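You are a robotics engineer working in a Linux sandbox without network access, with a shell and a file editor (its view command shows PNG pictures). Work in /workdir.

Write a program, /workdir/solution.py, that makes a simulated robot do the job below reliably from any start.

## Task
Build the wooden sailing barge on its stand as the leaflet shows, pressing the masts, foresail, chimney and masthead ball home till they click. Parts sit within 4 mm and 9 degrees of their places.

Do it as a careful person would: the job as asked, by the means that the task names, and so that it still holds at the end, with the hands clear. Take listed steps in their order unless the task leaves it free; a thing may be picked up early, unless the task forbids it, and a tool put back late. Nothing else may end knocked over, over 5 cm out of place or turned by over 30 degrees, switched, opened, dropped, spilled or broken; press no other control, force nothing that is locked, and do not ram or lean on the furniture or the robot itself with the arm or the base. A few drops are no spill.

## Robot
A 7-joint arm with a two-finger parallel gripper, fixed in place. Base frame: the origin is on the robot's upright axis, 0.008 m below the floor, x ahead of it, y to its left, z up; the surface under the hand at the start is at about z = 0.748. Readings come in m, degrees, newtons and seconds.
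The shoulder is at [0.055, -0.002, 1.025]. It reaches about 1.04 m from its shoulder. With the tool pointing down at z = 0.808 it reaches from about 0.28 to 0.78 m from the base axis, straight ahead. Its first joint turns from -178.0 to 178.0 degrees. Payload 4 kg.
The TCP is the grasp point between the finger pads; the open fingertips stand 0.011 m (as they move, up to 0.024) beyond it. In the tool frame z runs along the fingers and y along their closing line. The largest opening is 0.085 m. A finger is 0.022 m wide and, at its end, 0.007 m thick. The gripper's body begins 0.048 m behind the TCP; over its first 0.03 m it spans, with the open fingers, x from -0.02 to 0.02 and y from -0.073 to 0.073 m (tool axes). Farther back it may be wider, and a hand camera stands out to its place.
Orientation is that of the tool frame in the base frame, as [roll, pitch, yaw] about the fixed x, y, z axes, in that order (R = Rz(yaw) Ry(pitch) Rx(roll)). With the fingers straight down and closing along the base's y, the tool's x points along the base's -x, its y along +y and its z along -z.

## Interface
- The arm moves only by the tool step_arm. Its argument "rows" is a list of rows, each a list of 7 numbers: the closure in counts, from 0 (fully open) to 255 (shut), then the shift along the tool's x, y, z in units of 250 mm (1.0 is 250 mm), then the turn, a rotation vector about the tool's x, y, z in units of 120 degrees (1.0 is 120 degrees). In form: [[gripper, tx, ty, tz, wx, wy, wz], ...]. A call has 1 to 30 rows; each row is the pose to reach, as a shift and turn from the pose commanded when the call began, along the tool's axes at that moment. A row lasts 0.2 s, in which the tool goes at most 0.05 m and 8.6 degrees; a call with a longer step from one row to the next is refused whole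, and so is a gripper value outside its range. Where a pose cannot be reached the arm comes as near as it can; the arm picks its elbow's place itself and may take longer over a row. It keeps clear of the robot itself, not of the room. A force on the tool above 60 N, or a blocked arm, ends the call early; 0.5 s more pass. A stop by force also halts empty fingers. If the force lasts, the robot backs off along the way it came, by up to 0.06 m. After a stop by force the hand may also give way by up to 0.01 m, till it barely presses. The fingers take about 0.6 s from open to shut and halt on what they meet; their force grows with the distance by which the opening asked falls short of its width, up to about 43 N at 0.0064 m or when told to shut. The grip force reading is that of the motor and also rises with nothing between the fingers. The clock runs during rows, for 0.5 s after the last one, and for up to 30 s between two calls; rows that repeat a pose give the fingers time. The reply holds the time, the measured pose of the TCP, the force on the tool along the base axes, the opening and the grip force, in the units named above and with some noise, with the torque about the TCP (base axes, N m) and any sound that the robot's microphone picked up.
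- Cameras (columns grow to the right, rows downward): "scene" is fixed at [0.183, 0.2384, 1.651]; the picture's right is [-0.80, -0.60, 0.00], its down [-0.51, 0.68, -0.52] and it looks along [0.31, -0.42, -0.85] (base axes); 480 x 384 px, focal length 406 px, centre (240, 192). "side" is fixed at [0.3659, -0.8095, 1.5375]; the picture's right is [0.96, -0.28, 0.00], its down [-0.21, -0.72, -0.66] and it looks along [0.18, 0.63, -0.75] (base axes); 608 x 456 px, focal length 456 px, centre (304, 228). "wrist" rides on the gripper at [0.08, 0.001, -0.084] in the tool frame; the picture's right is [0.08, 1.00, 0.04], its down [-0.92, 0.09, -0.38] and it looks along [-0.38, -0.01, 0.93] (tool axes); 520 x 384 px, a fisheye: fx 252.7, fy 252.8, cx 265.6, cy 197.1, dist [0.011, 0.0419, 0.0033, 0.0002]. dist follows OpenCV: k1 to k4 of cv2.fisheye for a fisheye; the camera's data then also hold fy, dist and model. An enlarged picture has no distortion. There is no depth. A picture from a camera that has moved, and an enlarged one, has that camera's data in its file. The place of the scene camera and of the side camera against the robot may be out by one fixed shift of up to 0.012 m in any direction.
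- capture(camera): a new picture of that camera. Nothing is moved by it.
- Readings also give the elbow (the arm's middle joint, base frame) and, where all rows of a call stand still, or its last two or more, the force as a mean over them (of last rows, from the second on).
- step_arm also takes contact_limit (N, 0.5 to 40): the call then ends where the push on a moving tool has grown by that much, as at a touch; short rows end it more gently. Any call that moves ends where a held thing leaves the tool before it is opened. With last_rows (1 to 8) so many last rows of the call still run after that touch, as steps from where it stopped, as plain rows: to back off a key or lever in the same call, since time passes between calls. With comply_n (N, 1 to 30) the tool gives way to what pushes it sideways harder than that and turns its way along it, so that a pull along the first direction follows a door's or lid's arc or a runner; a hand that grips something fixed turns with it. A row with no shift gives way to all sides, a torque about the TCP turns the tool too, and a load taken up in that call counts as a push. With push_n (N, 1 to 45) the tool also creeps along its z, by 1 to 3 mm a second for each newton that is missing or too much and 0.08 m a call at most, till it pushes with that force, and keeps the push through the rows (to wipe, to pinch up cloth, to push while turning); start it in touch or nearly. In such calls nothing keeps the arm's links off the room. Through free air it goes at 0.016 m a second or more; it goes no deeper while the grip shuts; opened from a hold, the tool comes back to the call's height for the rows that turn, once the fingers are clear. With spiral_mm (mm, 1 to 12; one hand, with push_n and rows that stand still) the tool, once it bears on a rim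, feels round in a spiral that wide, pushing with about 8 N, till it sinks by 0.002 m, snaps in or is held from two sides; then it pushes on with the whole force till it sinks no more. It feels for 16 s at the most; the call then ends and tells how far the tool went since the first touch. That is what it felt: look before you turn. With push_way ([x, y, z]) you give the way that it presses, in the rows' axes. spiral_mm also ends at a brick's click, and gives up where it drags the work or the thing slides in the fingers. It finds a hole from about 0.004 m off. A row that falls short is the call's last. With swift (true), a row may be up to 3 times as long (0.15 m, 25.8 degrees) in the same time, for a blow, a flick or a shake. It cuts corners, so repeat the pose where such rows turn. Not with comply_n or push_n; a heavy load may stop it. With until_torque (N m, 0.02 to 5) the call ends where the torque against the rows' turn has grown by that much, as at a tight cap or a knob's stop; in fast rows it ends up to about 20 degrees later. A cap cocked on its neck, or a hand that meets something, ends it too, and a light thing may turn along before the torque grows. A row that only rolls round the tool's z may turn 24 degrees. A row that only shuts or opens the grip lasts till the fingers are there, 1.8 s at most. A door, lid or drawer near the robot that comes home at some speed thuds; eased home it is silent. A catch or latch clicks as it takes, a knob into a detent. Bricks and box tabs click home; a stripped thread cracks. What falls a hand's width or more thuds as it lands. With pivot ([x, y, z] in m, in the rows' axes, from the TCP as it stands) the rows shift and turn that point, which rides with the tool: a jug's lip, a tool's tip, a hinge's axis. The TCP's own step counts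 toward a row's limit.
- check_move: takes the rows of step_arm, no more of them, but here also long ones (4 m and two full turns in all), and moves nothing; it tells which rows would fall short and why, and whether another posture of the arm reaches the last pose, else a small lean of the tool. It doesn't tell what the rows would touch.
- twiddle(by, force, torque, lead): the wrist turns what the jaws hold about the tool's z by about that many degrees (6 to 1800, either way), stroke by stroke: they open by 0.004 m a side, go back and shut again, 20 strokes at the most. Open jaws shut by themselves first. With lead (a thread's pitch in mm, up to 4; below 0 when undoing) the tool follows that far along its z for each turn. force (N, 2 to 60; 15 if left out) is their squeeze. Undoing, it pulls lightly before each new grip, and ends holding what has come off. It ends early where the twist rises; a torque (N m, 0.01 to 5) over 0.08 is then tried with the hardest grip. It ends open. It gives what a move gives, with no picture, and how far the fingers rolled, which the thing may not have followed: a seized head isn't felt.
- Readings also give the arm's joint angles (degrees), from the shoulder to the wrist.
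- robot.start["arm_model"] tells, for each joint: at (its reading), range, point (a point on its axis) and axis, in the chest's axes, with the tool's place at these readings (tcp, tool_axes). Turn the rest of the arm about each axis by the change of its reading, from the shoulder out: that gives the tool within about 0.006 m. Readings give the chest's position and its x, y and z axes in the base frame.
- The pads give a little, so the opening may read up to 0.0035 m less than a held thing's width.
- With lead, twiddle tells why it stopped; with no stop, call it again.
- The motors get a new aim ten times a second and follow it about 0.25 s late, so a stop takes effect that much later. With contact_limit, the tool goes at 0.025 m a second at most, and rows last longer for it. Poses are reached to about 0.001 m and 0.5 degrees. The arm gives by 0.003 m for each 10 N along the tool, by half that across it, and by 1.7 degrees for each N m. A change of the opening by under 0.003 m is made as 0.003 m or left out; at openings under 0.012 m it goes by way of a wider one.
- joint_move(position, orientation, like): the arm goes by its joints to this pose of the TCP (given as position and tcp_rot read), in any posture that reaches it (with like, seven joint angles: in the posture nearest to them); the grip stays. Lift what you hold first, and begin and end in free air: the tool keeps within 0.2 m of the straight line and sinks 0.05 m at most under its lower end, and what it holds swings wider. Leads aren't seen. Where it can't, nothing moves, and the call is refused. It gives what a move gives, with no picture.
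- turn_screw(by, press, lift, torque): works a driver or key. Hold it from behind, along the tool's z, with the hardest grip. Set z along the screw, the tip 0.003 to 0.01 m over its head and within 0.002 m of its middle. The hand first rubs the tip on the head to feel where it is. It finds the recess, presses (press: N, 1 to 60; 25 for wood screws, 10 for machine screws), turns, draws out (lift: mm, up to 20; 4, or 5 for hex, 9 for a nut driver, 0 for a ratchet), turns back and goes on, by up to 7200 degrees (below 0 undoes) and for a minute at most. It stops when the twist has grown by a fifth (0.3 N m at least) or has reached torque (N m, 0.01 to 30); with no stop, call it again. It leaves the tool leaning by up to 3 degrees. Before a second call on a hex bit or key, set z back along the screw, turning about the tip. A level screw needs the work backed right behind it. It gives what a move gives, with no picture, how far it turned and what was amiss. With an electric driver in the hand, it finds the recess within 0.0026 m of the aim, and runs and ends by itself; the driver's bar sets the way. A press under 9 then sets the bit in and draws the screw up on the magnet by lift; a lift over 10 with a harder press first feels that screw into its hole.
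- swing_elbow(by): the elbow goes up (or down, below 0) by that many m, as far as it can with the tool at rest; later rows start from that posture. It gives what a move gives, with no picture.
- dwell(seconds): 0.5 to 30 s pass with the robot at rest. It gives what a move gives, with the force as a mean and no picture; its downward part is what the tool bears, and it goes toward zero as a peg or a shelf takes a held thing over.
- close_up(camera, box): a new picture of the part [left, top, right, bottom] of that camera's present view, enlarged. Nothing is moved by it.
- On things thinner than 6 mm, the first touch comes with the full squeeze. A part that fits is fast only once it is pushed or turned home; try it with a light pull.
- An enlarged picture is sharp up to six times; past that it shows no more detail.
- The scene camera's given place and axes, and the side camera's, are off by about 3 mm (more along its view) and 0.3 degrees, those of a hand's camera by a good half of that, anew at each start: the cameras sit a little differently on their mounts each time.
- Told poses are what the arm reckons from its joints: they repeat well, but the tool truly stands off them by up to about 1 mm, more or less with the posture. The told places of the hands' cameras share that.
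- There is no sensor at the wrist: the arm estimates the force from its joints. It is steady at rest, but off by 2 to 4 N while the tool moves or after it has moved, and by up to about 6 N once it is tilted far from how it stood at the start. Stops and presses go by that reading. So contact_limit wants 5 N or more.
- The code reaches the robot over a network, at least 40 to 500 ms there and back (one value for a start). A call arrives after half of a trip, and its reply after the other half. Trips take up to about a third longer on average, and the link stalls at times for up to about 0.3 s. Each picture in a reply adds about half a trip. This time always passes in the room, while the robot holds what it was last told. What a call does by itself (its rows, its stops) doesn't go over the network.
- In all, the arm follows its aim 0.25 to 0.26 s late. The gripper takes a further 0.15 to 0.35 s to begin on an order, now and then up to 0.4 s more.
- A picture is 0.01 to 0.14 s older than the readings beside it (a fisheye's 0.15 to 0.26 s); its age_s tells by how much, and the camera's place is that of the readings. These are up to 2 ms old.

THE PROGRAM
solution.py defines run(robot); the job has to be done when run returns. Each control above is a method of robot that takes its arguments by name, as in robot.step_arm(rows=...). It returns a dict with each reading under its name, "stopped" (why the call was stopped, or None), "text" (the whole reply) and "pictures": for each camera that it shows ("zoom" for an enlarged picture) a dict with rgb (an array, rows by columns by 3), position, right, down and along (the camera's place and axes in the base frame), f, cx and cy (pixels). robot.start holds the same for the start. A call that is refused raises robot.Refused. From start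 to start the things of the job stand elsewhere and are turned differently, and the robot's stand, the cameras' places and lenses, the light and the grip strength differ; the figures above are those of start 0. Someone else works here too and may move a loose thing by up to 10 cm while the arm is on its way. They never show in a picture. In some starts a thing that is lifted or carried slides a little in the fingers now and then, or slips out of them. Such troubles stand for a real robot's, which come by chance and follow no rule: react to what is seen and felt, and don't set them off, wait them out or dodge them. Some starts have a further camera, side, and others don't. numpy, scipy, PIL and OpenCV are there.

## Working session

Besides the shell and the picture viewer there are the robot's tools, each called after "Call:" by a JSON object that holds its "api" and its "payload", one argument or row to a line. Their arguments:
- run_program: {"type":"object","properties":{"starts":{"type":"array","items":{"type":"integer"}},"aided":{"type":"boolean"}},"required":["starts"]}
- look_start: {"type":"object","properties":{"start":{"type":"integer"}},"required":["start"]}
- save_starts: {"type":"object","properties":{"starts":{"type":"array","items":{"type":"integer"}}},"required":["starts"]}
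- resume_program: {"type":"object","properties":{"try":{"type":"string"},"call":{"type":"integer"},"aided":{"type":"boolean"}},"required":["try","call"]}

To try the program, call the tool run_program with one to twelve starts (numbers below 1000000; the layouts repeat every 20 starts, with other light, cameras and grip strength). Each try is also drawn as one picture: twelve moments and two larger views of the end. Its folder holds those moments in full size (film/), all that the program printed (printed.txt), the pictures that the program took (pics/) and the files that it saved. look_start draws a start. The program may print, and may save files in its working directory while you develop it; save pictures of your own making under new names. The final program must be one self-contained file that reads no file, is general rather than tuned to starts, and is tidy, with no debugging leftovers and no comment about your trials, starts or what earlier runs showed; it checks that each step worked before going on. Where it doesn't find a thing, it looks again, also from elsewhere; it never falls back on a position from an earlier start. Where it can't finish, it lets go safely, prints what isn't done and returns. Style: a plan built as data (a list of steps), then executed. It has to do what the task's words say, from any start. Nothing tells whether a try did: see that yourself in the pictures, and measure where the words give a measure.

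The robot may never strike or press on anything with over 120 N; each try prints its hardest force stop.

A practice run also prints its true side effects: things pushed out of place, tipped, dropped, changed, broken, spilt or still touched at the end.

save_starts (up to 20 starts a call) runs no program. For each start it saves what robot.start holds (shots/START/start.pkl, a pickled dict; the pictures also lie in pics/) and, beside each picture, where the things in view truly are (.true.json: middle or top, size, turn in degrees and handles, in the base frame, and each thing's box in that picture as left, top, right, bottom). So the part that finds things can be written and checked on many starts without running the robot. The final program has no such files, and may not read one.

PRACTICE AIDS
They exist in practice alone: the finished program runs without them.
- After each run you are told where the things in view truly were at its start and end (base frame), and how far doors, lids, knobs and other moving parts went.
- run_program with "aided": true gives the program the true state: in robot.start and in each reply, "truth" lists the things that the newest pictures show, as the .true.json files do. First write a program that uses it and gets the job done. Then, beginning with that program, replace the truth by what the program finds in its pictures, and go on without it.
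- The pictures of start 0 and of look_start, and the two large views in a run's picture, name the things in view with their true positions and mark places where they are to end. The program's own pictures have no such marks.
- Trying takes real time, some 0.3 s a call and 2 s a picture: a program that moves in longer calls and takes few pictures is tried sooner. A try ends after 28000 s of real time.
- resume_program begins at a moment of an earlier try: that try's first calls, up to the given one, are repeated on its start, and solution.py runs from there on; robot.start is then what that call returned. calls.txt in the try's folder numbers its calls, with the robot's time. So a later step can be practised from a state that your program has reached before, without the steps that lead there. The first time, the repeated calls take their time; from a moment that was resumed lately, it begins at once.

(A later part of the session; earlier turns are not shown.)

```bash
cd /workdir && cat src/g_grasp.py
```

```text
# ---------------------------------------------------------------- choosing grasps

STANDOFF, LIFT, HOVER, NUDGE, PUSH_GAP = 45.0, 32.0, 6.0, 50.0, 2.5
REGRASP_COST = 2.5
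ASIDES, DEPTHS = np.arange(-18, 18.1, 1.0), np.arange(-8.2, 10.1, 1.3)

Grasps = namedtuple("Grasps", "tools widths costs")
Move = namedtuple("Move", "cost grasp width start opening goal release")


def pad_places(face, cloud, width):
    """For offsets of the fingertips across and along the tool: the share of a face that they cover, if they fit."""
    shares = np.einsum("an,dn->ad", np.clip((11 - abs(face[:, 0] - ASIDES[:, None])) / 3, 0, 1),
                       np.clip((DEPTHS[:, None] - face[:, 2]) / 3, 0, 1)) / len(face)
    for (_, half), (y0, y1), (_, end) in finger_boxes(width + 5):
        x, _, z = cloud[(cloud[:, 1] > y0 - 1.5) & (cloud[:, 1] < y1 + 1.5)].T
        beside = abs(x - ASIDES[:, None]) < half + 1.2
        behind = z - DEPTHS[:, None] < end - fingertip(width) + 1.2
        shares[beside @ behind.T] = 0
    return shares


@functools.lru_cache(maxsize=None)
def grasps_of(name, scale):
    """Tool poses in a part's frame; one costs more the less of its grip's faces the pads cover."""
    cloud, found = Shape(KIT[name].pieces, scale).cloud, []
    for axis, box, cost in KIT[name].grips:
        across = np.abs(axis).argmax()
        frame, box = turn_onto(np.eye(3)[across], axis), np.reshape(box, (3, 2)) * scale
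        centre, width = frame @ box.mean(1), np.ptp(box[across])
        face = np.array(list(itertools.product(*np.linspace(*box.T, 15, axis=1)))) @ frame.T - centre
        face, area = face[abs(face @ axis) < 0.01], np.ptp(box, axis=1).prod() / width
        for swing in [90] if KIT[name].turns == ROUND and across == 2 else np.arange(0, 360, 7.5):
            ahead = turn(axis, swing) @ frame[:, across - 1]
            rotation = np.c_[np.cross(axis, ahead), axis, ahead]
            covered = area * pad_places(face @ rotation, (cloud - centre) @ rotation, width)
            costs = (3.5 * ramp(covered / min(area, 140), 1, 0.18) + 0.4 * (1 - covered / min(area, 240)).clip(0)
                     + ASIDES[:, None] ** 2 / 200 + (-3 - DEPTHS).clip(0) / 5 + cost)
            choices = {(costs[:, d].argmin(), d) for d in range(len(DEPTHS))}
            choices |= {((costs[:, d] + 9 * (ASIDES / aside < 1)).argmin(), d)
                        for aside in (-13, -7, 7, 13) for d in range(2, len(DEPTHS), 3)}
            for up in [rest[2] for rest in rest_turns(name) if abs(rest[2] @ axis) < 0.2 < -rest[2] @ ahead]:
                x, y, z = up @ rotation
                over_top = ASIDES[:, None] * x + DEPTHS * z - 11 * abs(x) - (width / 2 + 8) * abs(y) - ((cloud - centre) @ up).min()
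                choices |= {divmod((costs + 99 * (over_top < room)).argmin(), len(DEPTHS)) for room in (1.5, 2.2)}
            for (a, d), flip in itertools.product(choices, (0, 180) if KIT[name].turns == 1 else (0,)):
                tool = pose(centre + rotation @ (ASIDES[a], 0, DEPTHS[d] - fingertip(width)), rotation @ turn(Z, flip))
                found += [(tool, width, costs[a, d])] if np.isfinite(costs[a, d]) else []
    return Grasps(*map(np.array, zip(*found)))


def pushes_of(shape):
    """Tool poses in an upright part's frame with the shut fingertips just over the top of its axis."""
    post = shape.corners[np.hypot(*shape.corners[:, :2].T) < 9]
    found = []
    for yaw, lean, ahead in itertools.product(range(0, 360, 15), range(-30, 31, 10), range(0, 12, 2)):
        rotation = turn(Z, yaw) @ turn(Y, lean) @ DOWNWARD
        height = (((post - ahead * X) @ rotation[:, 2]).min() - PUSH_GAP) / rotation[2, 2]
        tool = pose((ahead, 0, height) - fingertip(0) * rotation[:, 2], rotation)
        overhang = (abs(apply(inverse(tool), post[:, 2].max() * Z)[:2]) - (11, 7)).max()
        if overhang < -0.9 and gap(tool, finger_boxes(0), shape.skin) > PUSH_GAP - 0.1:
            found.append((tool, 0.0, ramp(overhang, -5, 0) + (ahead + abs(lean)) / 20))
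    return Grasps(*map(np.array, zip(*found)))


def nudges_of(hand, part, way):
    """Tool poses in a lying part's frame with the shut fingertips behind it, to push it one way, or else on its top."""
    cloud, fingers = part.cloud(), finger_boxes(6) + [(0, 0), (0, 0), (-STANDOFF, 0)]
    foot = np.r_[cloud[:, :2].mean(0), cloud[:, 2].min() - min(hand.bench.height(cloud).min(), 0) + PUSH_GAP]
    outward = unit((foot - hand.shoulder) * (X + Y))
    aside, ahead = 0.35 * part.shape.radius * np.cross(Z, way), 0.5 * part.shape.radius * way
    starts = [(foot, -way, 0), (foot + aside, -way, 2), (foot - aside, -way, 2), (foot, Z, 3), (foot + ahead, Z, 3)]
    found = []
    leans = [(0, 0), (-25, 0), (25, 0), (0, 20), (0, -20), (0, -38), (-22, -25), (22, -25)]
    for (spot, back, cost), (roll, pitch), yaw in itertools.product(starts, leans, range(0, 360, 90)):
        lean = turn(outward, roll) @ turn(np.cross(Z, outward), pitch)
        rotation = lean @ np.c_[way, np.cross(Z, way), Z] @ turn(Z, yaw) @ DOWNWARD
        corners = box_corners(fingers).reshape(-1, 3) @ rotation.T
        tool = start = pose(spot - corners[corners[:, 2] < corners[:, 2].min() + 0.5].mean(0), rotation)
        while gap(tool, fingers, cloud, PUSH_GAP) < PUSH_GAP:
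            tool = shifted(tool, 2 * back)
        found.append((inverse(part.pose) @ tool, 0.0, np.inf if tool is start else cost + np.hypot(roll, pitch) / 30))
    return Grasps(*map(np.array, zip(*found)))


def plan_nudge(hand, part):
    """The move that pushes a lying part some way towards open ground, round whatever stands in between."""
    cloud, obstacles = thinned(part.cloud() * (X + Y), 8.0), hand.bench.obstacles(part)
    walls = cKDTree(obstacles[obstacles[:, 2] > part.cloud()[:, 2].min() + 4] * (X + Y))
    shifts = level_shifts(12 * 36, 12).reshape(73, 73, 3)
    room = walls.query(cloud + shifts[:, :, None], distance_upper_bound=50)[0]
    out = abs(np.linalg.norm((part.middle() + shifts - hand.shoulder)[..., :2], axis=-1) - 490)
    toll = 1 + (room.min(-1) < 20) + 2 * (room.min(-1) < 5) + 15 * (room < 5).mean(-1) + (out - 230).clip(0) / 30
    left = np.where((room.min(-1) > 45) & (out < 120), 0, 1e4)
    for _ in range(100):
        left = np.minimum(left, toll + cv2.erode(left, cv2.getStructuringElement(cv2.MORPH_CROSS, (3, 3))))
        left = np.minimum(left, 1.4 * toll + cv2.erode(left, np.ones((3, 3))))
    ways = at_height(circle(2, sides=16), 0)
    cells = tuple(np.rint(36 + np.multiply.outer(ways[:, :2].T, np.linspace(1, NUDGE / 12, 5))).astype(int))
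    detours = (toll[cells].sum(1) + left[cells][:, -1]) / 3
    best = None
    for k in detours.argsort()[:10]:
        grasps = nudges_of(hand, part, ways[k])
        ends = [Reach(hand, part, shifted(part.pose, share * NUDGE * ways[k])[None], grasps, detours[k] / 3) for share in (0, 0.5, 1)]
        best = cheapest(ends, best.cost if best else np.inf) or best
    if best is None:
        raise Trouble("there is no room for the fingers beside it")
    return best


class Reach:
    """What each grasp costs with a part at each of some poses; the room for the hand is checked on demand.

    Without grasps, that of the held part is meant; it gets the slack that was kept in reserve when it was chosen.
    """

    def __init__(self, hand, part, poses, grasps=None, extra=0.0):
        self.hand, self.part, self.poses = hand, part, poses
        self.grasps = grasps or Grasps(inverse(hand.hold)[None], np.array([hand.width]), np.zeros(1))
        self.slack = 0.0 if grasps else SLACK
        points = hand.bench.obstacles(part)
        away = np.linalg.norm(points - apply(poses[0], part.shape.middle), axis=1)
        self.close = points[away < part.shape.radius + 90]
        self.points = np.concatenate([self.close, thinned(points[away < part.shape.radius + 420], 9.0)])
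        self.tools = poses[:, None] @ self.grasps.tools
        slant = angle(self.tools[..., :3, 2], -Z)
        self.costs = np.where(slant > 100, np.inf, (slant / 55) ** 2) + np.reshape(extra, (-1, 1))
        for width in np.unique(self.grasps.widths):
            columns, corners = self.grasps.widths == width, box_corners(hand.boxes(width)).reshape(-1, 3)
            corners = corners[ConvexHull(corners).vertices]
            lowest = (self.tools[:, columns, 2, :3] @ corners.T).min(-1) + self.tools[:, columns, 2, 3]
            self.costs[:, columns] += np.where(lowest < hand.bench.table - self.slack, np.inf, 0)
        tools = self.tools[np.isfinite(self.costs)]
        passing = [tools, tools @ pose((0, 0, -STANDOFF)), pose((0, 0, KIT[part.name].lead + 3 * HOVER)) @ tools]
        wrists = (False, True) if part.name in HOLDERS and part.pose[2, 2] < 0.7 < poses[0, 2, 2] or hand.cocked else (False,)
        self.costs[np.isfinite(self.costs)] += np.min([hand.strain(np.array(passing), self.slack, cocked).mean(0)
                                                       + COCKING_COST * cocked for cocked in wrists], 0)
        self.openings = {}

    def settle(self, column):
        """Checks the cheapest pose for a grasp; tells whether it had been checked before."""
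        row = self.costs[:, column].argmin()
        if (row, column) in self.openings:
            return True
        hand, bench, own = self.hand, self.hand.bench, self.part.shape.cloud
        tool, grasp, width = self.tools[row, column], self.grasps.tools[column], self.grasps.widths[column]
        sweep, spare = np.array([(0, 0), (0, 0), (-STANDOFF, 0)]), self.slack / 4
        shut = bench.room(tool, hand.body + sweep, self.points) - 3
        if shut < -11:
            self.costs[row, abs(self.grasps.tools[:, :3, :3] - grasp[:3, :3]).max((1, 2)) < 0.01] = np.inf
            return False
        shut = min(shut, bench.room(tool, finger_boxes(width), self.close), gap(grasp, hand.body + sweep, own))
        options = [(np.inf, 0.0)]
        for play in (6.0, 3.0) if shut + spare >= 1 else ():
            boxes = finger_boxes(width + 2 * play) + sweep
            room = min(shut, bench.room(tool, boxes, self.close))
            if gap(grasp, boxes, own) + spare > 1:
                options.append((2 * ramp(room + spare, 3.5, 1.0) + (6 - play) / 10, width + 2 * play))
                if room >= min(shut, 3.5):
                    break
        cost, self.openings[row, column] = min(options)
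        self.costs[row, column] += cost
        return False

    def choice(self, column):
        row = self.costs[:, column].argmin()
        return self.poses[row], self.openings[row, column]


def cheapest(ends, limit=np.inf):
    """The cheapest move with one grasp that suits both of its ends, or None if none is under the limit."""
    grasps = ends[0].grasps
    total = grasps.costs + sum(end.costs.min(0) for end in ends)
    while total.min() < limit:
        k = total.argmin()
        settled = all(end.settle(k) for end in ends[::-1])
        total[k] = grasps.costs[k] + sum(end.costs[:, k].min() for end in ends)
        if settled and total[k] == total.min() < limit:
            return Move(total[k], grasps.tools[k], grasps.widths[k], *ends[0].choice(k), *ends[-1].choice(k))
    return None


def grounded(bench, shape, T):
    return shifted(T, -bench.height(apply(T, shape.corners)).min() * Z)


def lying_poses(hand, part, rests):
    """Poses of a part, in each of some rotations and yaws, on a free spot that the arm reaches easily."""
    bench = hand.bench
    spots = bench.at(list(itertools.product(range(-280, 281, 14), range(-330, -110, 14), [WATER])))
    free = np.minimum(cKDTree(bench.obstacles(part)[:, :2]).query(spots[:, :2])[0], part.shape.radius + 45)
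    merit = (free - abs(np.linalg.norm((spots - hand.shoulder)[:, :2], axis=1) - 490) / 8
             - np.linalg.norm(spots - part.middle(), axis=1) / 25 + 8 * (bench.off_board(spots) < 0)
             - np.maximum(bench.local(spots)[:, 1] + 125 + part.shape.radius, 0) / 3)
    poses = [pose(spots[merit.argmax()], turn(Z, yaw) @ rest) @ pose(-part.shape.middle)
             for rest in rests for yaw in np.arange(0, yaw_span(part.name, rest), 45)]
    return np.array([grounded(bench, part.shape, T) for T in poses])


def shortfall(bench, name, T):
    """How far an upright mast stands above the bottom of its holder or socket."""
    return min(abs(T[2, 3] - floor) for floor in (bench.water, bench.hull.pose[2, 3])) if name in HOLDERS and T[2, 2] > 0.7 else 0.0


def stopovers(hand, part, seats=()):
    """Where a part can wait for a new grasp: a mast part way in its holder or, if it has fallen, also in its socket."""
    if part.name not in HOLDERS:
        return lying_poses(hand, part, rest_turns(part.name))
    fallen = part.pose[2, 2] < 0.7
    others, sail = cKDTree(hand.bench.obstacles(part)), part.shape.cloud[part.shape.cloud[:, 0] < -15]
    stops = [T @ pose(rise * Z, turn(Z, yaw)) for T in (hand.bench.holders[part.name], *seats[:int(fallen)])
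             for rise in ((0, 6, 10) if fallen or hand.held else (0,)) for yaw in (0, 90, 180, 270)]
    stops = [T for T in stops if others.query(apply(T, sail))[0].min() > 6]
    return np.array([*stops, *lying_poses(hand, part, rest_turns(part.name)[:2])] if fallen else stops)


def seating_goals(part, seat):
    """Pairs of a pose in which a part may be let go on its seat, and a cost."""
    return [(T, drop / 10) for drop in KIT[part.name].drops for T in alike(part.name, shifted(seat, drop * Z))]


def tipping_goals(bench, part, stops, costs):
    """Pairs of a slanting pose from which a part tips into one of some stopovers, and a cost, high if it may fall aside."""
    goals = []
    for k, heading, slant in itertools.product(np.flatnonzero(np.isfinite(costs)), range(0, 360, 90), (18, 36, 54)):
        up = stops[k][2, :3]
        hinge = turn(up, heading) @ unit(np.cross(up, np.eye(3)[abs(up).argmin()]))
        falls = [angle(topples_to(part.name, up @ turn(hinge, slant + 6) + sway * hinge), up) < 12 for sway in (0, -0.15, 0.15)]
        if falls[0]:
            T = grounded(bench, part.shape, stops[k] @ turned_about(np.eye(4), part.shape.middle, turn(hinge, slant)))
            goals += [(same, costs[k] + slant / 18 + 6 * falls.count(False)) for same in alike(part.name, T)]
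    return goals


def plan_move(hand, part, seat, near=None, later=None):
    """The next move towards a seat, and whether it ends there rather than at a stopover for a new grasp.

    Grasps like the tool pose near are preferred. With later, the hand at the bench as it is going to be,
    the part goes to a stopover that will suit then. Where no chain of grasps will do, the part is let tip over.
    """
    grasps = grasps_of(part.name, hand.bench.scale)
    first, start = (None, []) if hand.held else (grasps, [Reach(hand, part, alike(part.name, part.pose), grasps)])
    if near is not None:
        start[0].costs += np.minimum(sum(angle(start[0].tools[..., :3, k], near[:3, k]) for k in (0, 2)) / 80, 0.6)
    goals = seating_goals(part, seat)
    for seating in (True, False):
        ends, costs = map(np.array, zip(*goals))
        direct = None if later and seating else cheapest(start + [Reach(hand, part, ends, first, costs)])
        if direct and direct.cost < costs.min() + REGRASP_COST + 2:
            return direct, seating
        stops = stopovers(hand, part, [seat])
        takes = [Reach(later or hand, part, alike(part.name, T), grasps) for T in stops]
        onward, to_go = Reach(later or hand, part, ends, grasps, costs), np.full(len(stops), np.inf)
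        poses = np.concatenate([again.poses for again in takes])
        drops = np.array([shortfall(hand.bench, part.name, T) for T in poses])
        for _ in range(3):
            for k, again in enumerate(takes):
                move = cheapest([again, onward], min(onward.costs.min() + 14, to_go[k]))
                to_go[k] = min(to_go[k], move.cost + REGRASP_COST if move else np.inf)
            extra = np.repeat(to_go, KIT[part.name].turns) + drops / 6
            move = cheapest(start + [Reach(hand, part, poses, first, extra)], direct.cost if direct else np.inf)
            if move or direct:
                return move or direct, seating and not move
            onward = Reach(later or hand, part, poses, grasps, extra)
        goals = seating and part.name not in HOLDERS and tipping_goals(hand.bench, part, stops, to_go)
        if not goals:
            break
    raise Cramped("there is no room to grasp it")
```

```bash
cd /workdir && cat src/h_hand.py
```

```text
# ---------------------------------------------------------------- getting about and looking

class Hand(Arm):
    """The arm with its camera, moving clear of what is on the bench."""

    def __init__(self, robot):
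        super().__init__(robot)
        self.camera = inverse(self.tool) @ camera_pose(robot.start["pictures"]["wrist"])
        self.mount, self.scene_mount = np.eye(4), None
        self.bench = None
        self.held, self.hold, self.taken, self.width = None, None, None, 0.0

    def follow(self, poses, **options):
        """Also keeps track of the held part, and notices when it is gone."""
        arrived, part = super().follow(poses, **options), self.held
        if part:
            part.pose = self.tool @ self.hold
            if self.opening < min(3.0, 0.35 * self.width):
                self.held = None
                self.bench.forget(part)
                raise Trouble("it slipped out of the fingers")
        return arrived

    def pinch(self):
        """The point between the fingers' ends."""
        return apply(self.tool, (0, 0, fingertip(self.width) - 6))

    def room(self, tool, points):
        room = self.bench.room(tool, self.boxes(self.opening), points)
        return min(room, self.bench.room(tool @ self.hold, self.held.shape.boxes, points)) if self.held else room

    def leg(self, a, b, stride=42.0):
        """Poses from one polar pose to another, close enough together for a row each."""
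        step = b - a
        way = np.linalg.norm([np.radians(step[0]) * max(a[1], b[1]), step[1], step[2]])
        swing = abs(step[0]) + np.linalg.norm(step[3:]) * 1.1
        return self.from_polar(np.linspace(a, b, int(max(way, swing * 5.2) / stride) + 2))

    def route(self, goal):
        """A low path to the goal that stays in reach and clear of everything, or None."""
        points = self.bench.obstacles(self.held)
        ends = self.polar(self.aim), self.polar(goal)
        needs = [self.room(T, points) - 0.7 for T in (self.aim, goal)]
        ways = sorted(itertools.product((0, 25, 55, 90, 140, 200, 270), (0, 25, 70, 180), (1, 0.5, 0)),
                      key=lambda way: way[0] + 0.7 * way[1] + 150 * (1 - way[2]))

        def passable(a, b, need):
            poses = self.leg(a, b, 14.0)
            stuck = np.isinf(self.strain(poses, SLACK + 2, self.cocked))
            return (not stuck[stuck.argmin() if a is ends[0] else 0:].any()
                    and all(self.room(T, points) > need for T in poses[1:]))

        for margin, (rise, draw_in, lean) in itertools.product((10.0, 4.0), ways):
            top = max(ends[0][2], ends[1][2]) + rise
            a, b = (np.r_[end[0], end[1] + np.clip(480 - end[1], -draw_in, draw_in), top, end[3:5] * lean, end[5]] for end in ends)
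            if (passable(ends[0], a, min(margin, needs[0])) and passable(b, ends[1], min(margin, needs[1]))
                    and passable(a, b, margin if rise else min(margin, max(5.0, min(needs))))):
                return np.concatenate([self.leg(p, q)[1:] for p, q in ((ends[0], a), (a, b), (b, ends[1]))])
        return None

    def cock_wrist(self, goal, cocked):
        """A hand that lies level, pointing outwards, needs the wrist cocked back; that is changed high over the boat."""
        if cocked and not self.cocked:
            self.travel(self.rest())
            self.jump(shifted(goal, (self.bench.table + 450 - goal[2, 3]) * Z), True)
        elif self.cocked and not cocked:
            self.move(shifted(self.aim, (self.bench.table + 450 - self.aim[2, 3]) * Z))
            self.jump(self.rest())

    def travel(self, goal):
        drooping, cocked = (self.strain(goal, SLACK, way) for way in (False, True))
        for _ in range(3):
            if apart(goal, self.aim)[1] > 15:
                self.cock_wrist(goal, bool(cocked + COCKING_COST < drooping))
            self.raise_elbow()
            path = self.route(goal)
            if path is None:
                break
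            if self.follow(path):
                return
            struck = self.stopped
            self.unwind()
            if struck:
                break
        raise Trouble("there is no clear way for the arm")

    def rest(self):
        """An easy pose high over the table, on the arm's present bearing."""
        bearing, *_, spin = self.polar(self.aim)
        return self.from_polar([bearing, 400, self.bench.table + 300, 0, 0, np.clip(spin, -90, 90)])[0]

    def unwind(self):
        """Rises into free air and brings the elbow back up."""
        high = self.rest()
        self.cock_wrist(high, False)
        self.move(shifted(self.aim, np.clip(high[2, 3] - 20 - self.aim[2, 3], 0, 80) * Z))
        self.move(pose(high[:3, 3], self.aim[:3, :3]))
        self.jump(high)

    def close_up(self, camera, place, point, half):
        """An enlarged picture of a camera at a place, showing half mm to each side of a point."""
        lens, local = self.robot.start["pictures"][camera], apply(inverse(place), point)
        flat = (local[:2] + half * np.array([(-1, 0), (1, 0), (0, -1), (0, 1)])) / local[2]
        if camera == "wrist":
            flat = cv2.fisheye.distortPoints(flat[None], np.eye(3), np.array(lens["dist"], float))[0]
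        pixels, size = flat * lens["f"] + (lens["cx"], lens["cy"]), np.array(np.shape(lens["rgb"])[1::-1])
        box = np.r_[pixels.min(0).clip(0, size - 30), pixels.max(0).clip(30, size)]
        return self.robot.close_up(camera=camera, box=box.tolist())["pictures"]["zoom"]

    def watch(self, point, half):
        """An enlarged picture of the fixed camera, whose place is set right by the hull where that shows."""
        picture = self.close_up("scene", self.scene_mount @ camera_pose(self.robot.start["pictures"]["scene"]), point, half)
        view, hull = View(picture, np.eye(4), self.scene_mount), self.bench.hull
        joints = np.array([self.shoulder, self.elbow, apply(self.tool, -WRIST_TO_TCP * Z)])[:, None]
        joints = joints + box_corners(np.full((1, 3, 2), (-45, 45)))
        view.paint(view.covered, [*np.hstack([joints[:2], joints[1:]]), *apply(self.tool, box_corners(self.boxes(self.opening)))], 2)
        T = fit_pose(hull.shape, hull.pose, [view], trust(0.5, 0.01), (2.0, 1.0), most=1500,
                     blockers=self.bench.blockers(hull, self.bench.board))
        LOG('watch', T[:3, 3] - hull.pose[:3, 3])  # DEV
        view.remount(hull.pose @ inverse(T) @ self.scene_mount)
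        return view

    def zoom(self, point, half, patience=3):
        """An enlarged picture of the hand's camera, taken with the arm at rest."""
        picture = self.close_up("wrist", self.tool @ self.camera, point, half)
        before, self.tool = self.tool, camera_pose(picture) @ inverse(self.camera)
        if apart(before, self.tool)[0] > 0.6 and patience:
            return self.zoom(point, half, patience - 1)
        view = View(picture, self.tool, self.mount)
        view.paint(view.covered, apply(self.tool, box_corners(finger_boxes(self.opening))), 1 + view.f / 200)
        return view

    def look(self, point, half, distance, sight=-Z, spin=None):
        """Brings the camera to look at a point, as nearly along the wished line of sight as the arm allows."""
        self.cock_wrist(self.aim, False)
        bearing = self.polar(pose(point, DOWNWARD))[0]
        spin = self.polar(self.aim)[5] if spin is None else spin
        turns = np.array(list(itertools.product([bearing], [0], [0], (-25, 0, 25), range(-60, 21, 10), spin + np.arange(-120, 121, 30))))
        options = []
        for slant, farther in itertools.product((-5, 10, 20), (0, 70, 160)):
            tools = self.from_polar(turns)
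            ray = turn(Y, -slant) @ Z
            tools[:, :3, 3] = point - tools[:, :3, :3] @ (self.camera[:3, 3] + (distance + farther) * ray)
            costs = self.strain(tools) + angle(tools[:, :3, :3] @ ray, sight) / 15 + abs(turns[:, 5] - spin) / 90
            options += zip(costs + farther / 50 + (slant < 0), tools)
        points = self.bench.obstacles(self.held)
        for cost, tool in sorted(options, key=lambda option: option[0])[:600]:
            if np.isfinite(cost) and self.room(tool, points) > 12 and self.route(tool) is not None:
                self.travel(tool)
                return self.zoom(point, half)
        raise Trouble("the camera cannot get there")
```

```bash
cd /workdir && cat src/i_survey.py src/j_build.py
```

```text
# ---------------------------------------------------------------- finding the hull

# Place along the hull, line of sight in the hull's axes, and spin of the hand.
HULL_VIEWS = [(90, (0.6, 0.3, -1), 90), (-90, (-0.3, 0.3, -1), 90), (0, (0, 0.8, -1), 0), (30, (0, 0, -1), 0),
              (-90, (-0.6, 0.3, -1), -90), (90, (0.3, 0.3, -1), -90)]


def find_hull(hand):
    """Finds the board in a fixed camera, then measures the hull closely with the hand's camera."""
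    hand.jump(hand.from_polar(np.r_[hand.polar(hand.aim)[:3], 0, 0, 0])[0])
    level = hand.shoulder[2] - 275
    cameras = [name for name in ("scene", "side") if name in hand.robot.start["pictures"]]
    for bearing, camera in itertools.product((None, 70, -70), cameras):
        if bearing is not None:
            hand.jump(hand.from_polar([bearing, 350, level + 330, 0, 0, 0])[0])
        score, T = find_board(View(hand.robot.capture(camera=camera)["pictures"][camera], np.eye(4)), level)
        if score < 0.25:
            continue
        hand.bench = Bench(shifted(T, 20 * Z), 1.0)
        views = [hand.look(T[:3, 3], 190, 380, spin=0)]
        support, T = place_level(hand.bench.hull.shape, T, views[0], range(-30, 31, 10))
        if support > 0.45:
            break
    else:
        raise Trouble("the hull is not to be seen")
    hand.bench, scale = Bench(T, 1.0), 1.0
    hand.bench.expect_masts()
    for x, sight, spin in HULL_VIEWS:
        views.append(hand.look(apply(T, (x, 0, 0)), 85, 230, T[:3, :3] @ sight, spin))
        if len(views) in (2, len(HULL_VIEWS) + 1):
            T, scale, hand.mount = measure_hull(views, T, scale, hand.mount)
    hand.bench = Bench(T, scale)
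    hand.bench.expect_masts()


def measure_scene_camera(hand):
    """Finds the fixed camera's true place by the measured hull, with the arm drawn back."""
    hull = hand.bench.hull
    hand.travel(hand.rest())
    picture = hand.close_up("scene", camera_pose(hand.robot.start["pictures"]["scene"]), hull.pose[:3, 3], 190)
    view = View(picture, np.eye(4))
    _, T = place_level(hull.shape, hull.pose, view)
    T = fit_pose(hull.shape, T, [view], trust(8, 0.3), anchor=hull.pose, most=1500)
    LOG('scene camera', edge_support(hull.shape, T, [view]), T[:3, 3] - hull.pose[:3, 3], turn_vector((hull.pose @ inverse(T))[:3, :3]))  # DEV
    if edge_support(hull.shape, T, [view]) > LIKELY:
        hand.scene_mount = hull.pose @ inverse(T)


def find_boat_again(hand):
    """The board lies loose on the table and the hull on its stand: finds both where they have slid."""
    bench = hand.bench
    hull, board, blockers = bench.hull, bench.board, bench.blockers(bench.hull, bench.board)
    whole = hand.look(hull.pose[:3, 3], 370, 380, spin=0)
    support, T = place_level(board.shape, board.pose, whole, blockers=bench.blockers(board))
    LOG('refind board', support, (inverse(board.pose) @ T)[:3, 3], apart(T, board.pose)[1])  # DEV
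    if support > LIKELY and np.greater(apart(T, board.pose), (4, 1)).any():
        board.pose = T
    _, T = place_level(hull.shape, hull.pose, hand.zoom(hull.pose[:3, 3], 220), blockers=blockers)
    views = [hand.look(apply(T, (x, 0, 0)), 80, 260, T[:3, :3] @ (0, 0.4, -1), 0) for x in (-110, 110)]
    blockers = [(shape, T @ inverse(hull.pose) @ at) for shape, at in blockers]
    T = fit_pose(hull.shape, T, views, trust((9, 9, 0.03), (0.03, 0.03, 3)), most=1500, blockers=blockers)
    LOG('refind hull', edge_support(hull.shape, T, views, blockers), (inverse(hull.pose) @ T)[:3, 3], apart(T, hull.pose)[1])  # DEV
    if edge_support(hull.shape, T, views, blockers) < LIKELY:
        raise Trouble("the hull is not where it was")
    motion = T @ inverse(hull.pose)
    for thing in bench.boat():
        thing.pose = motion @ thing.pose


# ---------------------------------------------------------------- finding loose parts

TILES = [(x * way, y) for y, way in ((50, 1), (-130, -1), (-310, 1)) for x in (345, 115, -115, -345)]


def search(hand, places, slope=0.0, least=LIKELY):
    """Looks down on one place after another, till every part is accounted for."""
    bench, axes = hand.bench, hand.bench.board.pose[:3, :3]
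    names, known = bench.missing(), bench.things()
    readings, views, found = [], [], []
    for place in places:
        square_on = hand.polar(pose(place, axes @ turn(Z, 90) @ DOWNWARD))[5]
        try:
            wide = hand.look(place, 150, 370, axes @ (slope, 0, -1), square_on)
        except Trouble:
            continue
        for blob in find_blobs(bench, wide, known + [part for part in found if part.score > SURE]):
            view = hand.zoom(blob.middle, max(60.0, blob.radius + 25))
            chart = EdgeChart(view, 2.0 * view.zoom_at(blob.middle))
            for close in find_blobs(bench, view, known):
                if np.linalg.norm(close.middle - blob.middle) < max(blob.radius, close.radius):
                    readings += explain(bench, chart, close, sorted(set(names)), known, [view] + views)
        views.append(wide)
        found = choose_readings(readings, names)
        if sum(part.score > SURE for part in found) == len(names):
            break
    bench.parts += [part for part in found if part.score > least]
    LOG('search', *['%s %.2f %s %d %s;' % (p.name[:9], p.score, bench.local(p.middle()).round(), angle(p.pose[:3, 2], Z), TRUTH(p)) for p in found], 'missing', bench.missing())  # DEV


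def survey(hand):
    """Looks afresh for all the parts that lie on the table."""
    bench = hand.bench
    bench.parts = [part for part in bench.parts if part.seated or upheld(bench, part)]
    search(hand, bench.at(at_height(TILES, WATER)))


def search_boat(hand, step, x, least):
    """Looks from two sides at a stretch of the boat, for a step's part that has dropped onto its seat or the deck."""
    bench, name = hand.bench, step.part
    shape, hull, blockers = bench.shapes[name], bench.hull.pose, bench.blockers()
    place = apply(hull, (x, 0, shape.radius / 2))
    views = [hand.look(place, 70 + shape.radius, 300, hull[:3, :3] @ sight, 0) for sight in ((-0.25, 0, -1), (0.25, 0.5, -1))]
    for view, twin in itertools.product(views, bench.boat()):
        if twin.name == name:
            view.paint(view.covered, [twin.cloud()])
    charts = [EdgeChart(view, 2.0 * view.zoom_at(place)) for view in views]
    rests = rest_turns(name) + [np.eye(3)] * all(rest[2, 2] < 0.99 for rest in rest_turns(name))
    turns = [turn(Z, yaw) @ rest for rest in rests for yaw in np.arange(0, yaw_span(name, rest), 10)]
    trials, shifts = [], level_shifts(30, 2.5)
    for R, along, across, level in itertools.product(turns, (-30, 30), (-30, 30), (-12, 0, 12, 24)):
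        lying = pose((x + along, across, level - ((shape.corners - shape.middle) @ R[2]).min()), R) @ pose(-shape.middle)
        trials.append(best_shift(charts, shape, hull @ lying, shifts, 60))
    trials = [(score * min(1.0, 0.3 + colour_support(shape, T, views)), T) for score, T in foremost(trials, 200)]
    readings = []
    for T in [bench.seat(step)] + [leaned(charts, shape, T) for _, T in foremost(trials, 16)]:
        T = fit_pose(shape, T, views, trust(8, 15), (4.0, 3.0, 2.0, 1.2, 0.8), blockers=blockers)
        sunk = sum(other.contains(apply(inverse(at) @ T, shape.cloud), -1).mean() for other, at in blockers)
        readings.append(Thing(name, shape, T, agreement(shape, T, views, blockers) - sunk))
    best = max(readings, key=lambda part: part.score)  # DEV
    LOG('search boat', x, name, best.score, apply(inverse(hull), best.middle()), best.pose[2, :3]); SHOW('boat', views, best)  # DEV
    bench.parts += choose_readings([part for part in readings if part.score > least], [name])


def locate(hand, step):
    """A loose part for a step; if none is known, the table and the boat are searched again, also from other sides."""
    bench, name = hand.bench, step.part
    for offset, slope, least in (((0, 0), 0, SURE), ((60, -60), 0.4, 0.56), ((-60, 40), -0.4, 0.48)):
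        if not bench.loose(name):
            places = [bench.last_loss, *bench.at(at_height(np.add(TILES, offset), WATER))]
            search(hand, sorted(places, key=lambda place: np.linalg.norm(place - bench.last_loss)), slope, least)
        for x in sorted((-110, 0, 110), key=lambda x: abs(x - bench.local(bench.last_loss)[0])):
            if not bench.loose(name):
                search_boat(hand, step, x + offset[0] / 3, least)
    if not bench.loose(name):
        raise Lost("it is not to be found")
    return max(bench.loose(name), key=lambda part: (upheld(bench, part), part.score))


def upheld(bench, part):
    """Whether a part is on the boat or in a holder, rather than lying on the board or the table."""
    return bench.height(part.cloud()).min() > 6 or (part.name in HOLDERS and part.pose[2, 2] > 0.97)


def fit_upheld(bench, part, chart, views):
    """Readings of a part that is in a holder or on the boat; a mast most likely stands on its holder's bottom."""
    shape, blockers = part.shape, bench.blockers(part)
    starts = [(part.pose, 0.7, 0.0), (best_shift([chart], shape, part.pose, np.arange(-14, 15)[:, None] * Z, 200)[1], 3.0, 0.04)]
    if part.name in HOLDERS and part.pose[2, 3] < bench.water + 20:
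        starts = [(shifted(part.pose, (bench.water - part.pose[2, 3]) * Z), 0.15, 0.0), (starts[1][0], 3.0, 0.12)]
    for start, play, doubt in starts:
        for T in (start, best_shift([chart], shape, start, level_shifts(24, 1.5), 200)[1]):
            T = fit_pose(shape, T, views, trust((3, 3, play), 3), (5.0, 3.0, 1.5, 0.8), pivot=np.zeros(3), blockers=blockers)
            yield Thing(part.name, shape, T, agreement(shape, T, views, blockers) - doubt)


def recognise(bench, part, views):
    """Fits a loose part afresh to close pictures; it may turn out to lie otherwise than was thought."""
    chart = EdgeChart(views[0], 2.0 * views[0].zoom_at(part.middle()))
    readings = list(fit_upheld(bench, part, chart, views)) if upheld(bench, part) else []
    if all(reading.score < LIKELY for reading in readings):
        readings.append(fit_lying(bench, part.name, part.pose, views, bench.blockers(part)))
        for blob in find_blobs(bench, views[0], bench.things(part)):
            if np.linalg.norm(blob.middle - part.middle()) < blob.radius + 25:
                readings += explain(bench, chart, blob, [part.name], bench.things(part), views, 0)
    best = max(readings, key=lambda reading: reading.score)
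    LOG('recognise', part.name, len(views), 'score', best.score, 'moved', best.middle() - part.middle(), 'axis %.1f' % angle(best.pose[:3, 2], part.pose[:3, 2]), 'up', best.pose[2, :3], 'other', max([0.] + [r.score for r in readings if angle(r.pose[:3, 2], best.pose[:3, 2]) > 20]), 'vs truth', TRUTH(best))  # DEV
    SHOW('recognise', views, best)  # DEV
    if best.score < LIKELY:
        bench.forget(part)
        raise Trouble("it is no longer where it was")
    part.pose, part.score = best.pose, best.score
    holder = bench.holders.get(part.name)
    if holder is not None and apart(part.pose, holder)[0] < 30 and part.pose[2, 2] > 0.99:
        holder[:2, 3] = part.pose[:2, 3]


# ---------------------------------------------------------------- taking and putting down

def approach(hand, part, seat, later):
    """Looks at a part from two sides and ends with the hand just short of it; returns the move to make."""
    half = min(part.shape.radius + 18, 85)
    hand.set_fingers(FULL_OPENING)
    bore, outward = part.pose[:3, 2] * (X + Y), unit((part.middle() - hand.shoulder) * (X + Y))
    slope = 0.5 * outward if np.linalg.norm(bore) < 0.8 else 0.7 * bore * np.sign(bore @ outward)
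    aside = hand.look(part.middle(), half, 150 + half, slope - Z)
    recognise(hand.bench, part, [aside])
    move, _ = plan_move(hand, part, seat, later=later)
    for _ in range(3):
        hand.travel(move.start @ move.grasp @ pose((0, 0, -STANDOFF)))
        recognise(hand.bench, part, [hand.zoom(part.middle(), half), aside])
        move, _ = plan_move(hand, part, seat, move.start @ move.grasp, later)
        shift, swing = apart(move.start @ move.grasp @ pose((0, 0, -STANDOFF)), hand.aim)
        if shift < 15 and swing < 20:
            return move
    hand.travel(move.start @ move.grasp @ pose((0, 0, -STANDOFF)))
    return move


def point_at(hand, move):
    """Shuts the fingers where there is room for that, and brings them gently to a move's start."""
    tool = move.start @ move.grasp
    LOG('point', move.cost, hand.polar(tool).round(), apply(move.grasp, (0, 0, fingertip(0))).round(), 'shift', (inverse(hand.bench.board.pose) @ (move.goal - move.start))[:3, 3].round())  # DEV
    jaws, obstacles = np.array([[(-20, 20), (-50, 50), (-50, fingertip(0))]]), hand.bench.obstacles()
    clear = hand.aim
    while gap(clear, jaws, obstacles) < 8:
        clear = clear @ pose((0, 0, -5))
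    hand.travel(clear)
    hand.set_fingers(0)
    hand.travel(tool @ pose((0, 0, -25)))
    hand.touch_down(shifted(tool, -1.0 * Z), 3.0)


def nudge(hand, part):
    """Pushes a lying part some way towards open ground, or draws it with the fingertips on its top."""
    move = plan_nudge(hand, part)
    point_at(hand, move)
    if apply(hand.tool, box_corners(finger_boxes(0)))[..., 2].min() > part.cloud()[:, 2].min() + 4.5:
        hand.press([6], hand.tool[2, 3] - 8)
    origin = hand.tool
    hand.move(shifted(hand.aim, (move.goal - move.start)[:3, 3]), 4, contact_limit=8)
    part.pose = shifted(part.pose, 0.85 * (hand.tool - origin)[:3, 3] * (X + Y))
    hand.move(hand.aim @ pose((0, 0, -STANDOFF)), 8)


def close_on(hand, move):
    """Goes the last bit of the way to a move's grasp and shuts the fingers."""
    tool = move.start @ move.grasp
    hand.set_fingers(move.opening)
    hand.move(tool @ pose((0, 0, -30)))
    if not hand.touch_down(tool, 2.0):
        hand.move(tool @ pose((0, 0, -STANDOFF)))
        raise Trouble("the fingers met something on their way")
    hand.set_fingers(0)
    if abs(hand.opening + 0.4 - move.width) > min(3.0, 0.6 * move.width):
        let_go(hand, move.opening)
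        raise Trouble("the fingers did not close on it squarely")


def take(hand, part, seat, later=None):
    try:
        move = approach(hand, part, seat, later)
    except Cramped:
        homes = [seat, hand.bench.holders.get(part.name, seat)]
        if part.pose[2, 2] < 0.9 or all(np.linalg.norm((part.pose - home)[:2, 3]) > 5 for home in homes):
            nudge(hand, part)
        raise
    LOG('take', part.name, 'cost', move.cost, 'width', move.width, 'opening', move.opening, 'polar', hand.polar(move.start @ move.grasp).round(), 'put', hand.polar(move.goal @ move.grasp).round(), 'axis', move.grasp[:3, 1].round(1), 'tip', apply(move.grasp, (0, 0, fingertip(move.width))).round())  # DEV
    close_on(hand, move)
    hold = inverse(hand.tool) @ move.start
    pinch = apply(hold @ move.grasp, (0, 0, fingertip(move.width) - 6))
    hold = turned_about(hold, pinch, turn_onto(hold[:3, :3] @ move.grasp[:3, 1], Y))
    hand.held, hand.width = part, move.width
< truncated lines 263-277 >
    first = [round(edge_support(shape, T, [v], blockers), 2) for v in views], [len(getattr(match_edges(shape, T, v, 0.6, 300, blockers), 'miss', ())) for v in views]  # DEV
    if score < 0.8:
        charts = [EdgeChart(view, 1.2 * view.zoom_at(pinch)) for view in views]
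        slides = np.array(list(itertools.product(np.arange(-8, 9), [0], np.arange(-4, 13)))) @ axes.T
        trials = [best_shift(charts, shape, turned_about(before, pinch, turn(axes[:, 1], swing)), slides)
                  for swing in np.arange(-42, 43, 3 * sway)]
        score += 0.04
        for _, rough in foremost(trials, 5) + [(score, T)]:
            fit = fit_pose(shape, rough, views, trust((5, 0.5, 5), (0.7, 15, 0.7), axes), (2.0, 1.5, 1.0, 0.6),
                           anchor=before, pivot=pivot, blockers=blockers)
            support = edge_support(shape, fit, views, blockers) - apart(fit, before)[1] / 400
            if support > score:
                score, T, hand.taken = support, fit, inverse(hand.tool) @ fit
    LOG('hold', part.name, *first, score, 'slid', (apply(T, pivot) - pinch) @ axes, 'turned', turn_vector(T[:3, :3] @ before[:3, :3].T) @ axes, 'vs truth', TRUTH(Thing(part.name, shape, T)))  # DEV
    SHOW('hold', views, Thing(part.name, shape, T, score))  # DEV
    if edge_support(shape, T, [view], blockers) < 0.35:
        raise Trouble("it does not sit in the fingers as it should")
    part.pose, hand.hold = T, inverse(hand.tool) @ T


def let_go(hand, opening):
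    hand.held = None
    hand.set_fingers(opening)
    hand.move(hand.aim @ pose((0, 0, -STANDOFF)), 15)


def insert(hand, goal, feel, rise=0.0):
    """Slides the held part down to a seat, feeling round for the way in if asked; lifts it again if it is not in."""
    part, tool = hand.held, goal @ inverse(hand.hold)
    lead = KIT[part.name].lead - rise
    enough = goal[2, 3] + min(0.55 * lead, 6.0)
    hand.clicked = False
    hand.move(shifted(tool, -1.5 * Z), 3.0, contact_limit=6)
    if not hand.clicked and (part.pose - goal)[2, 3] > 4:
        hand.touch_down(shifted(tool, -1.5 * Z), 4.0)
        if feel and not hand.clicked and part.pose[2, 3] > enough:
            hand.press([9], tool[2, 3], spiral_mm=3)
            hand.touch_down(shifted(hand.aim, ((tool - hand.aim)[2, 3] - 1.5) * Z), 4.0)
        if part.name in HOLDERS and part.pose[2, 3] < enough:
            check_hold(hand, hand.zoom(part.middle(), 70))
    LOG('insert', hand.held.name, 'off', (hand.tool - tool)[:3, 3])  # DEV
    if hand.clicked or part.pose[2, 3] < enough:
        return True
    hand.move(shifted(hand.aim, max(lead + 2 * HOVER - (part.pose - goal)[2, 3], HOVER) * Z), 8)
    return False


def put_down(hand, move):
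    tool = move.goal @ inverse(hand.hold)
    hand.travel(shifted(tool, (LIFT + HOVER) * Z))
    if hand.held.name in HOLDERS and move.goal[2, 2] > 0.99:
        check_hold(hand, hand.zoom(hand.held.middle(), 70))
        hand.travel(shifted(move.goal, (LIFT + HOVER) * Z) @ inverse(hand.hold))
        if not insert(hand, move.goal, True, shortfall(hand.bench, hand.held.name, move.goal)):
            raise Trouble("it does not go into its holder")
    else:
        hand.touch_down(shifted(tool, -2 * Z), 3.5)
    roomy = hand.bench.room(hand.tool, finger_boxes(move.release + 24), hand.bench.obstacles()) > 1.5
    let_go(hand, move.release + 24 * (roomy and hand.held.name not in HOLDERS))


def free_hand(hand):
    """Puts down whatever is still held: in its holder, on a face that it can rest on, or else just as it hangs."""
    part = hand.held
    if not part:
        return
    for stops in (stopovers(hand, part), lying_poses(hand, part, [part.pose[:3, :3]])):
        move = hand.held and cheapest([Reach(hand, part, np.concatenate([alike(part.name, T) for T in stops]))])
        if move:
            with contextlib.suppress(Trouble):
                put_down(hand, move)
    if hand.held:
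        raise Lost("it cannot be put down")


# ---------------------------------------------------------------- seating

PRESSES = (11, 15, 20, 25, 31, 38, 45, 45, 45)


def track_boat(hand, step, view):
    """Shifts the boat to where a picture shows a step's host; tells whether it does show near its last place."""
    bench = hand.bench
    host, place, axes = bench.host(step), np.multiply(step.place, bench.scale), bench.hull.pose[:3, :3]
    prior = trust((2, 1, 0.03), (0.03, 0.03, 0.15) if host is bench.hull else 0.5, axes)
    blockers = bench.blockers(host, bench.board)
    fits = []
    for slide in (0, -2.5, 2.5):
        T = fit_pose(host.shape, shifted(host.pose, slide * axes[:, 0]), [view], prior, (2.0, 1.2, 0.6), host.pose, place,
                     2000, blockers)
        fits.append((edge_support(host.shape, T, [view], blockers) - 0.03 * abs(slide), T))
    support, T = max(fits, key=lambda fit: fit[0])
    shift = (apply(T, place) - apply(host.pose, place)) * (X + Y)
    LOG('host', host.name, np.array([f[0] for f in fits]), shift, 'boat', bench.local(bench.hull.pose[:3, 3] + shift))  # DEV
    if support < 0.55:
        return False
    for thing in bench.boat():
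        thing.pose = shifted(thing.pose, shift)
    return True


def line_up(hand, step, variant):
    """Brings the held part just over its seat, by sight."""
    bench, part = hand.bench, hand.held
    above = pose((0, 0, KIT[step.part].lead * bench.scale + HOVER)) @ variant

    def picture():
        return hand.zoom(part.pose[:3, 3] - HOVER * Z, np.clip(part.shape.radius + 15, 38, 58))

    for looked_round in (False, True):
        hand.travel(shifted(bench.seat(step) @ above, 2 * HOVER * Z) @ inverse(hand.hold))
        view = picture()
        if track_boat(hand, step, view) or looked_round:
            break
        find_boat_again(hand)
    for _ in range(4):
        check_hold(hand, view)
        LOG('line_up', part.pose[:3, 3] - (bench.seat(step) @ above)[:3, 3], apart(bench.seat(step) @ above, part.pose)[1])  # DEV
        if max(apart(bench.seat(step) @ above, part.pose)) < 1.5:
            return
        hand.move(bench.seat(step) @ above @ inverse(hand.hold), contact_limit=8)
        view = picture()
        track_boat(hand, step, view)


def is_near(T, seat, step):
    """Whether a pose is as near a step's seat as the play of the peg allows, or as a part stands before its click."""
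    shift, swing = apart(T, seat)
    return shift < 2.5 + 3 * step.clicks and swing < 8


def sits(hand, part, step, variant):
    """Whether a part shows on its seat; in doubt it is looked at from a second side."""
    bench, shape = hand.bench, part.shape
    half = min(shape.radius + 25, 85)
    views = [hand.zoom(part.middle(), half)]
    while True:
        if not track_boat(hand, step, views[-1]) and len(views) == 1:
            find_boat_again(hand)
        seat, blockers = bench.seat(step) @ variant, bench.blockers(part)
        prior = trust((0.3, 0.3, 3) if len(views) == 1 else 3, 3)
        starts = [seat, part.pose, shifted(seat, 5 * Z)] + [seat @ pose(rotation=turn(Z, yaw)) for yaw in (-6, -3, 3, 6)]
        fits = [fit_pose(shape, T, views, prior, (1.2, 0.8) if T is seat else (3, 1.5, 0.8), seat, np.zeros(3), blockers=blockers)
                for T in starts]
        part.pose = max(fits, key=lambda T: agreement(shape, T, views, blockers) - apart(T, seat)[0] / 100)
        part.score = agreement(shape, part.pose, views, blockers)
        LOG('inspect', part.name, len(views), part.score, (inverse(seat) @ part.pose)[:3, 3], turn_vector((inverse(seat) @ part.pose)[:3, :3]))  # DEV
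        SHOW('inspect', views[::-1], part)  # DEV
        if part.score > LIKELY and is_near(part.pose, seat, step):
            part.pose = seat
            return True
        if len(views) > 1:
            return False
        aslant = np.sign((views[0].eye - part.middle()) @ bench.hull.pose[:3, 0]) * 0.4
        views.append(hand.look(part.middle(), half, 150 + half, bench.hull.pose[:3, :3] @ (aslant, 0.9, -1)))


def grip_in_place(hand, part):
    """Shuts the fingers on a part that is on the boat, by preference over the stand; returns the move."""
    reach = Reach(hand, part, alike(part.name, part.pose), grasps_of(part.name, hand.bench.scale))
    reach.costs += np.maximum(abs(hand.bench.local(reach.tools[..., :3, 3])[..., 0]) - STAND, 0) / 8
    move = cheapest([reach])
    if move is None:
        raise Trouble("there is no room to grasp it")
    LOG('regrip', part.name, move.cost, hand.polar(move.start @ move.grasp).round(), 'tip', apply(move.grasp, (0, 0, fingertip(move.width))).round())  # DEV
    hand.travel(move.start @ move.grasp @ pose((0, 0, -STANDOFF)))
    close_on(hand, move)
    return move


def urge(hand, part, gripping, rocking):
    """One more try at pressing a part home, in a new grip or with the fingertips on its top."""
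    foot = part.pose if rocking else None
    if gripping:
        move = grip_in_place(hand, part)
        hand.press(PRESSES, hand.tool[2, 3] - 9, foot)
        let_go(hand, move.opening)
    else:
        move = cheapest([Reach(hand, part, part.pose[None], pushes_of(part.shape))])
        if move is None:
            raise Trouble("there is no room for the fingers over it")
        point_at(hand, move)
        hand.touch_down(shifted(hand.aim, -3.5 * Z), 8.0)
        hand.press(PRESSES, (move.start @ move.grasp)[2, 3] - PUSH_GAP - 5, foot)
        hand.move(shifted(hand.aim, 4 * HOVER * Z), 8)
    hand.set_fingers(FULL_OPENING)


def make_fast(hand, part, step, variant):
    """Checks that a part that has been let go is on its seat, and presses it ever harder if it has yet to click."""
    tries = [(False, False), (True, True), (False, True), (True, True), (False, True)]
    while True:
        if not sits(hand, part, step, variant) and not hand.clicked:
            raise Trouble("it did not stay on its seat")
        if hand.clicked or not step.clicks:
            return
        if not tries:
            raise Trouble("it does not click home")
        urge(hand, part, *tries.pop(0))


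def straighten(hand, mast, step):
    """Pressing can shift the hull on its stand: takes it by a mast that is home, and shifts it back."""
    bench = hand.bench

    def astray():
        return (mast.pose[:3, 3] - bench.at(step.place)) * (X + Y)

    for _ in range(2):
        LOG('astray', astray())  # DEV
        if np.linalg.norm(astray()) < 2.5:
            return
        move = grip_in_place(hand, mast)
        hand.move(shifted(hand.aim, -astray()), 1.5, contact_limit=15)
        let_go(hand, move.opening)
        hand.set_fingers(FULL_OPENING)
        find_boat_again(hand)


# ---------------------------------------------------------------- working through the plan

def in_the_way(later, part, step):
    """Whether a loose part lies where the growing boat would cover it or shut it in."""
    bench = later.bench
    x, y, _ = bench.local(part.cloud()).T
    if upheld(bench, part) or y.max() < -130:
        return False
    if ((x > -225) & (x < 185) & (y > -62)).any():
        return True
    try:
        return plan_move(later, part, bench.seat(step))[0].cost > 8
    except Trouble:
        return True


def set_aside(hand, step):
    """Takes a step's part out of the boat's way, if it lies there."""
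    later = copy.copy(hand)
    later.bench = hand.bench.foreseen(step)
    part = next((part for part in hand.bench.loose(step.part) if in_the_way(later, part, step)), None)
    if part:
        take(hand, part, hand.bench.seat(step), later)
        put_down(hand, plan_move(hand, part, hand.bench.seat(step), later=later)[0])
    return True


def bring_to_seat(hand, part, step):
    """Puts a part on its seat and tells which way round, or else puts it down for a new grasp and returns None."""
    bench = hand.bench
    take(hand, part, bench.seat(step))
    for feel in (False, False, True):
        move, final = plan_move(hand, part, bench.seat(step))
        if not final:
            return put_down(hand, move)
        offset = inverse(bench.seat(step)) @ move.goal
        variant = pose(rotation=offset[:3, :3])
        line_up(hand, step, variant)
        if insert(hand, bench.seat(step) @ offset, feel, offset[2, 3]):
            break
    else:
        raise Trouble("it does not go onto its seat")
    if step.clicks and not hand.clicked:
        on_axis = np.linalg.norm((hand.pinch() - part.pose[:3, 3])[:2]) < 10
        hand.press(PRESSES if on_axis else PRESSES[:1], (bench.seat(step) @ variant @ inverse(hand.hold))[2, 3] - 3)
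    let_go(hand, move.release)
    hand.set_fingers(FULL_OPENING)
    return variant


def fit_part(hand, step):
    """One go at a step; tells whether the part is seated. One that has dropped right onto its seat is left there."""
    bench, part = hand.bench, locate(hand, step)
    variant = next((way for way in alike(part.name, np.eye(4)) if is_near(part.pose, bench.seat(step) @ way, step)), None)
    if variant is None:
        variant = bring_to_seat(hand, part, step)
    else:
        hand.look(part.middle(), 60, 150 + part.shape.radius, bench.hull.pose[:3, :3] @ (0.3, 0.4, -1))
    if variant is None:
        return False
    make_fast(hand, part, step, variant)
    part.pose, part.seated, hand.clicked = bench.seat(step) @ variant, True, False
    if part.name in HOLDERS:
        with contextlib.suppress(Trouble, hand.robot.Refused):
            straighten(hand, part, step)
    return True


def carry_out(hand, action, step):
    """Repeats an action till it has worked, with a fresh look at the table when it keeps failing."""
    failures = 0
    for _ in range(24):
        try:
            free_hand(hand)
            if failures % 4 == 3:
                failures += 1
                find_boat_again(hand)
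                survey(hand)
            if action(hand, step):
                return
        except Lost:
            raise
        except (Trouble, hand.robot.Refused) as trouble:
            LOG('TROUBLE', step.part, trouble); print('TROUBLE', step.part, trouble)  # DEV
            failures += 1
            if failures > 14:
                raise Lost(trouble) from trouble
    raise Lost("no grasp leads to its seat")


def run(robot):
    hand, to_do = Hand(robot), list(PLAN)
    try:
        find_hull(hand)
        measure_scene_camera(hand)
        DEVINIT(hand)  # DEV
        survey(hand)
        for step in PLAN:
            with contextlib.suppress(Lost):
                carry_out(hand, set_aside, step)
        while to_do:
            LOG('STEP', to_do[0].part)  # DEV
            carry_out(hand, fit_part, to_do[0])
            to_do.pop(0)
        print("The barge is built.")
    except (Trouble, robot.Refused) as trouble:
        print("Stopped at the %s: %s." % (to_do[0].part, trouble))
        print("Not done: %s." % ", ".join(step.part for step in to_do))
    if hand.bench:
        with contextlib.suppress(Trouble, robot.Refused):
            free_hand(hand)
            hand.travel(hand.rest())
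```

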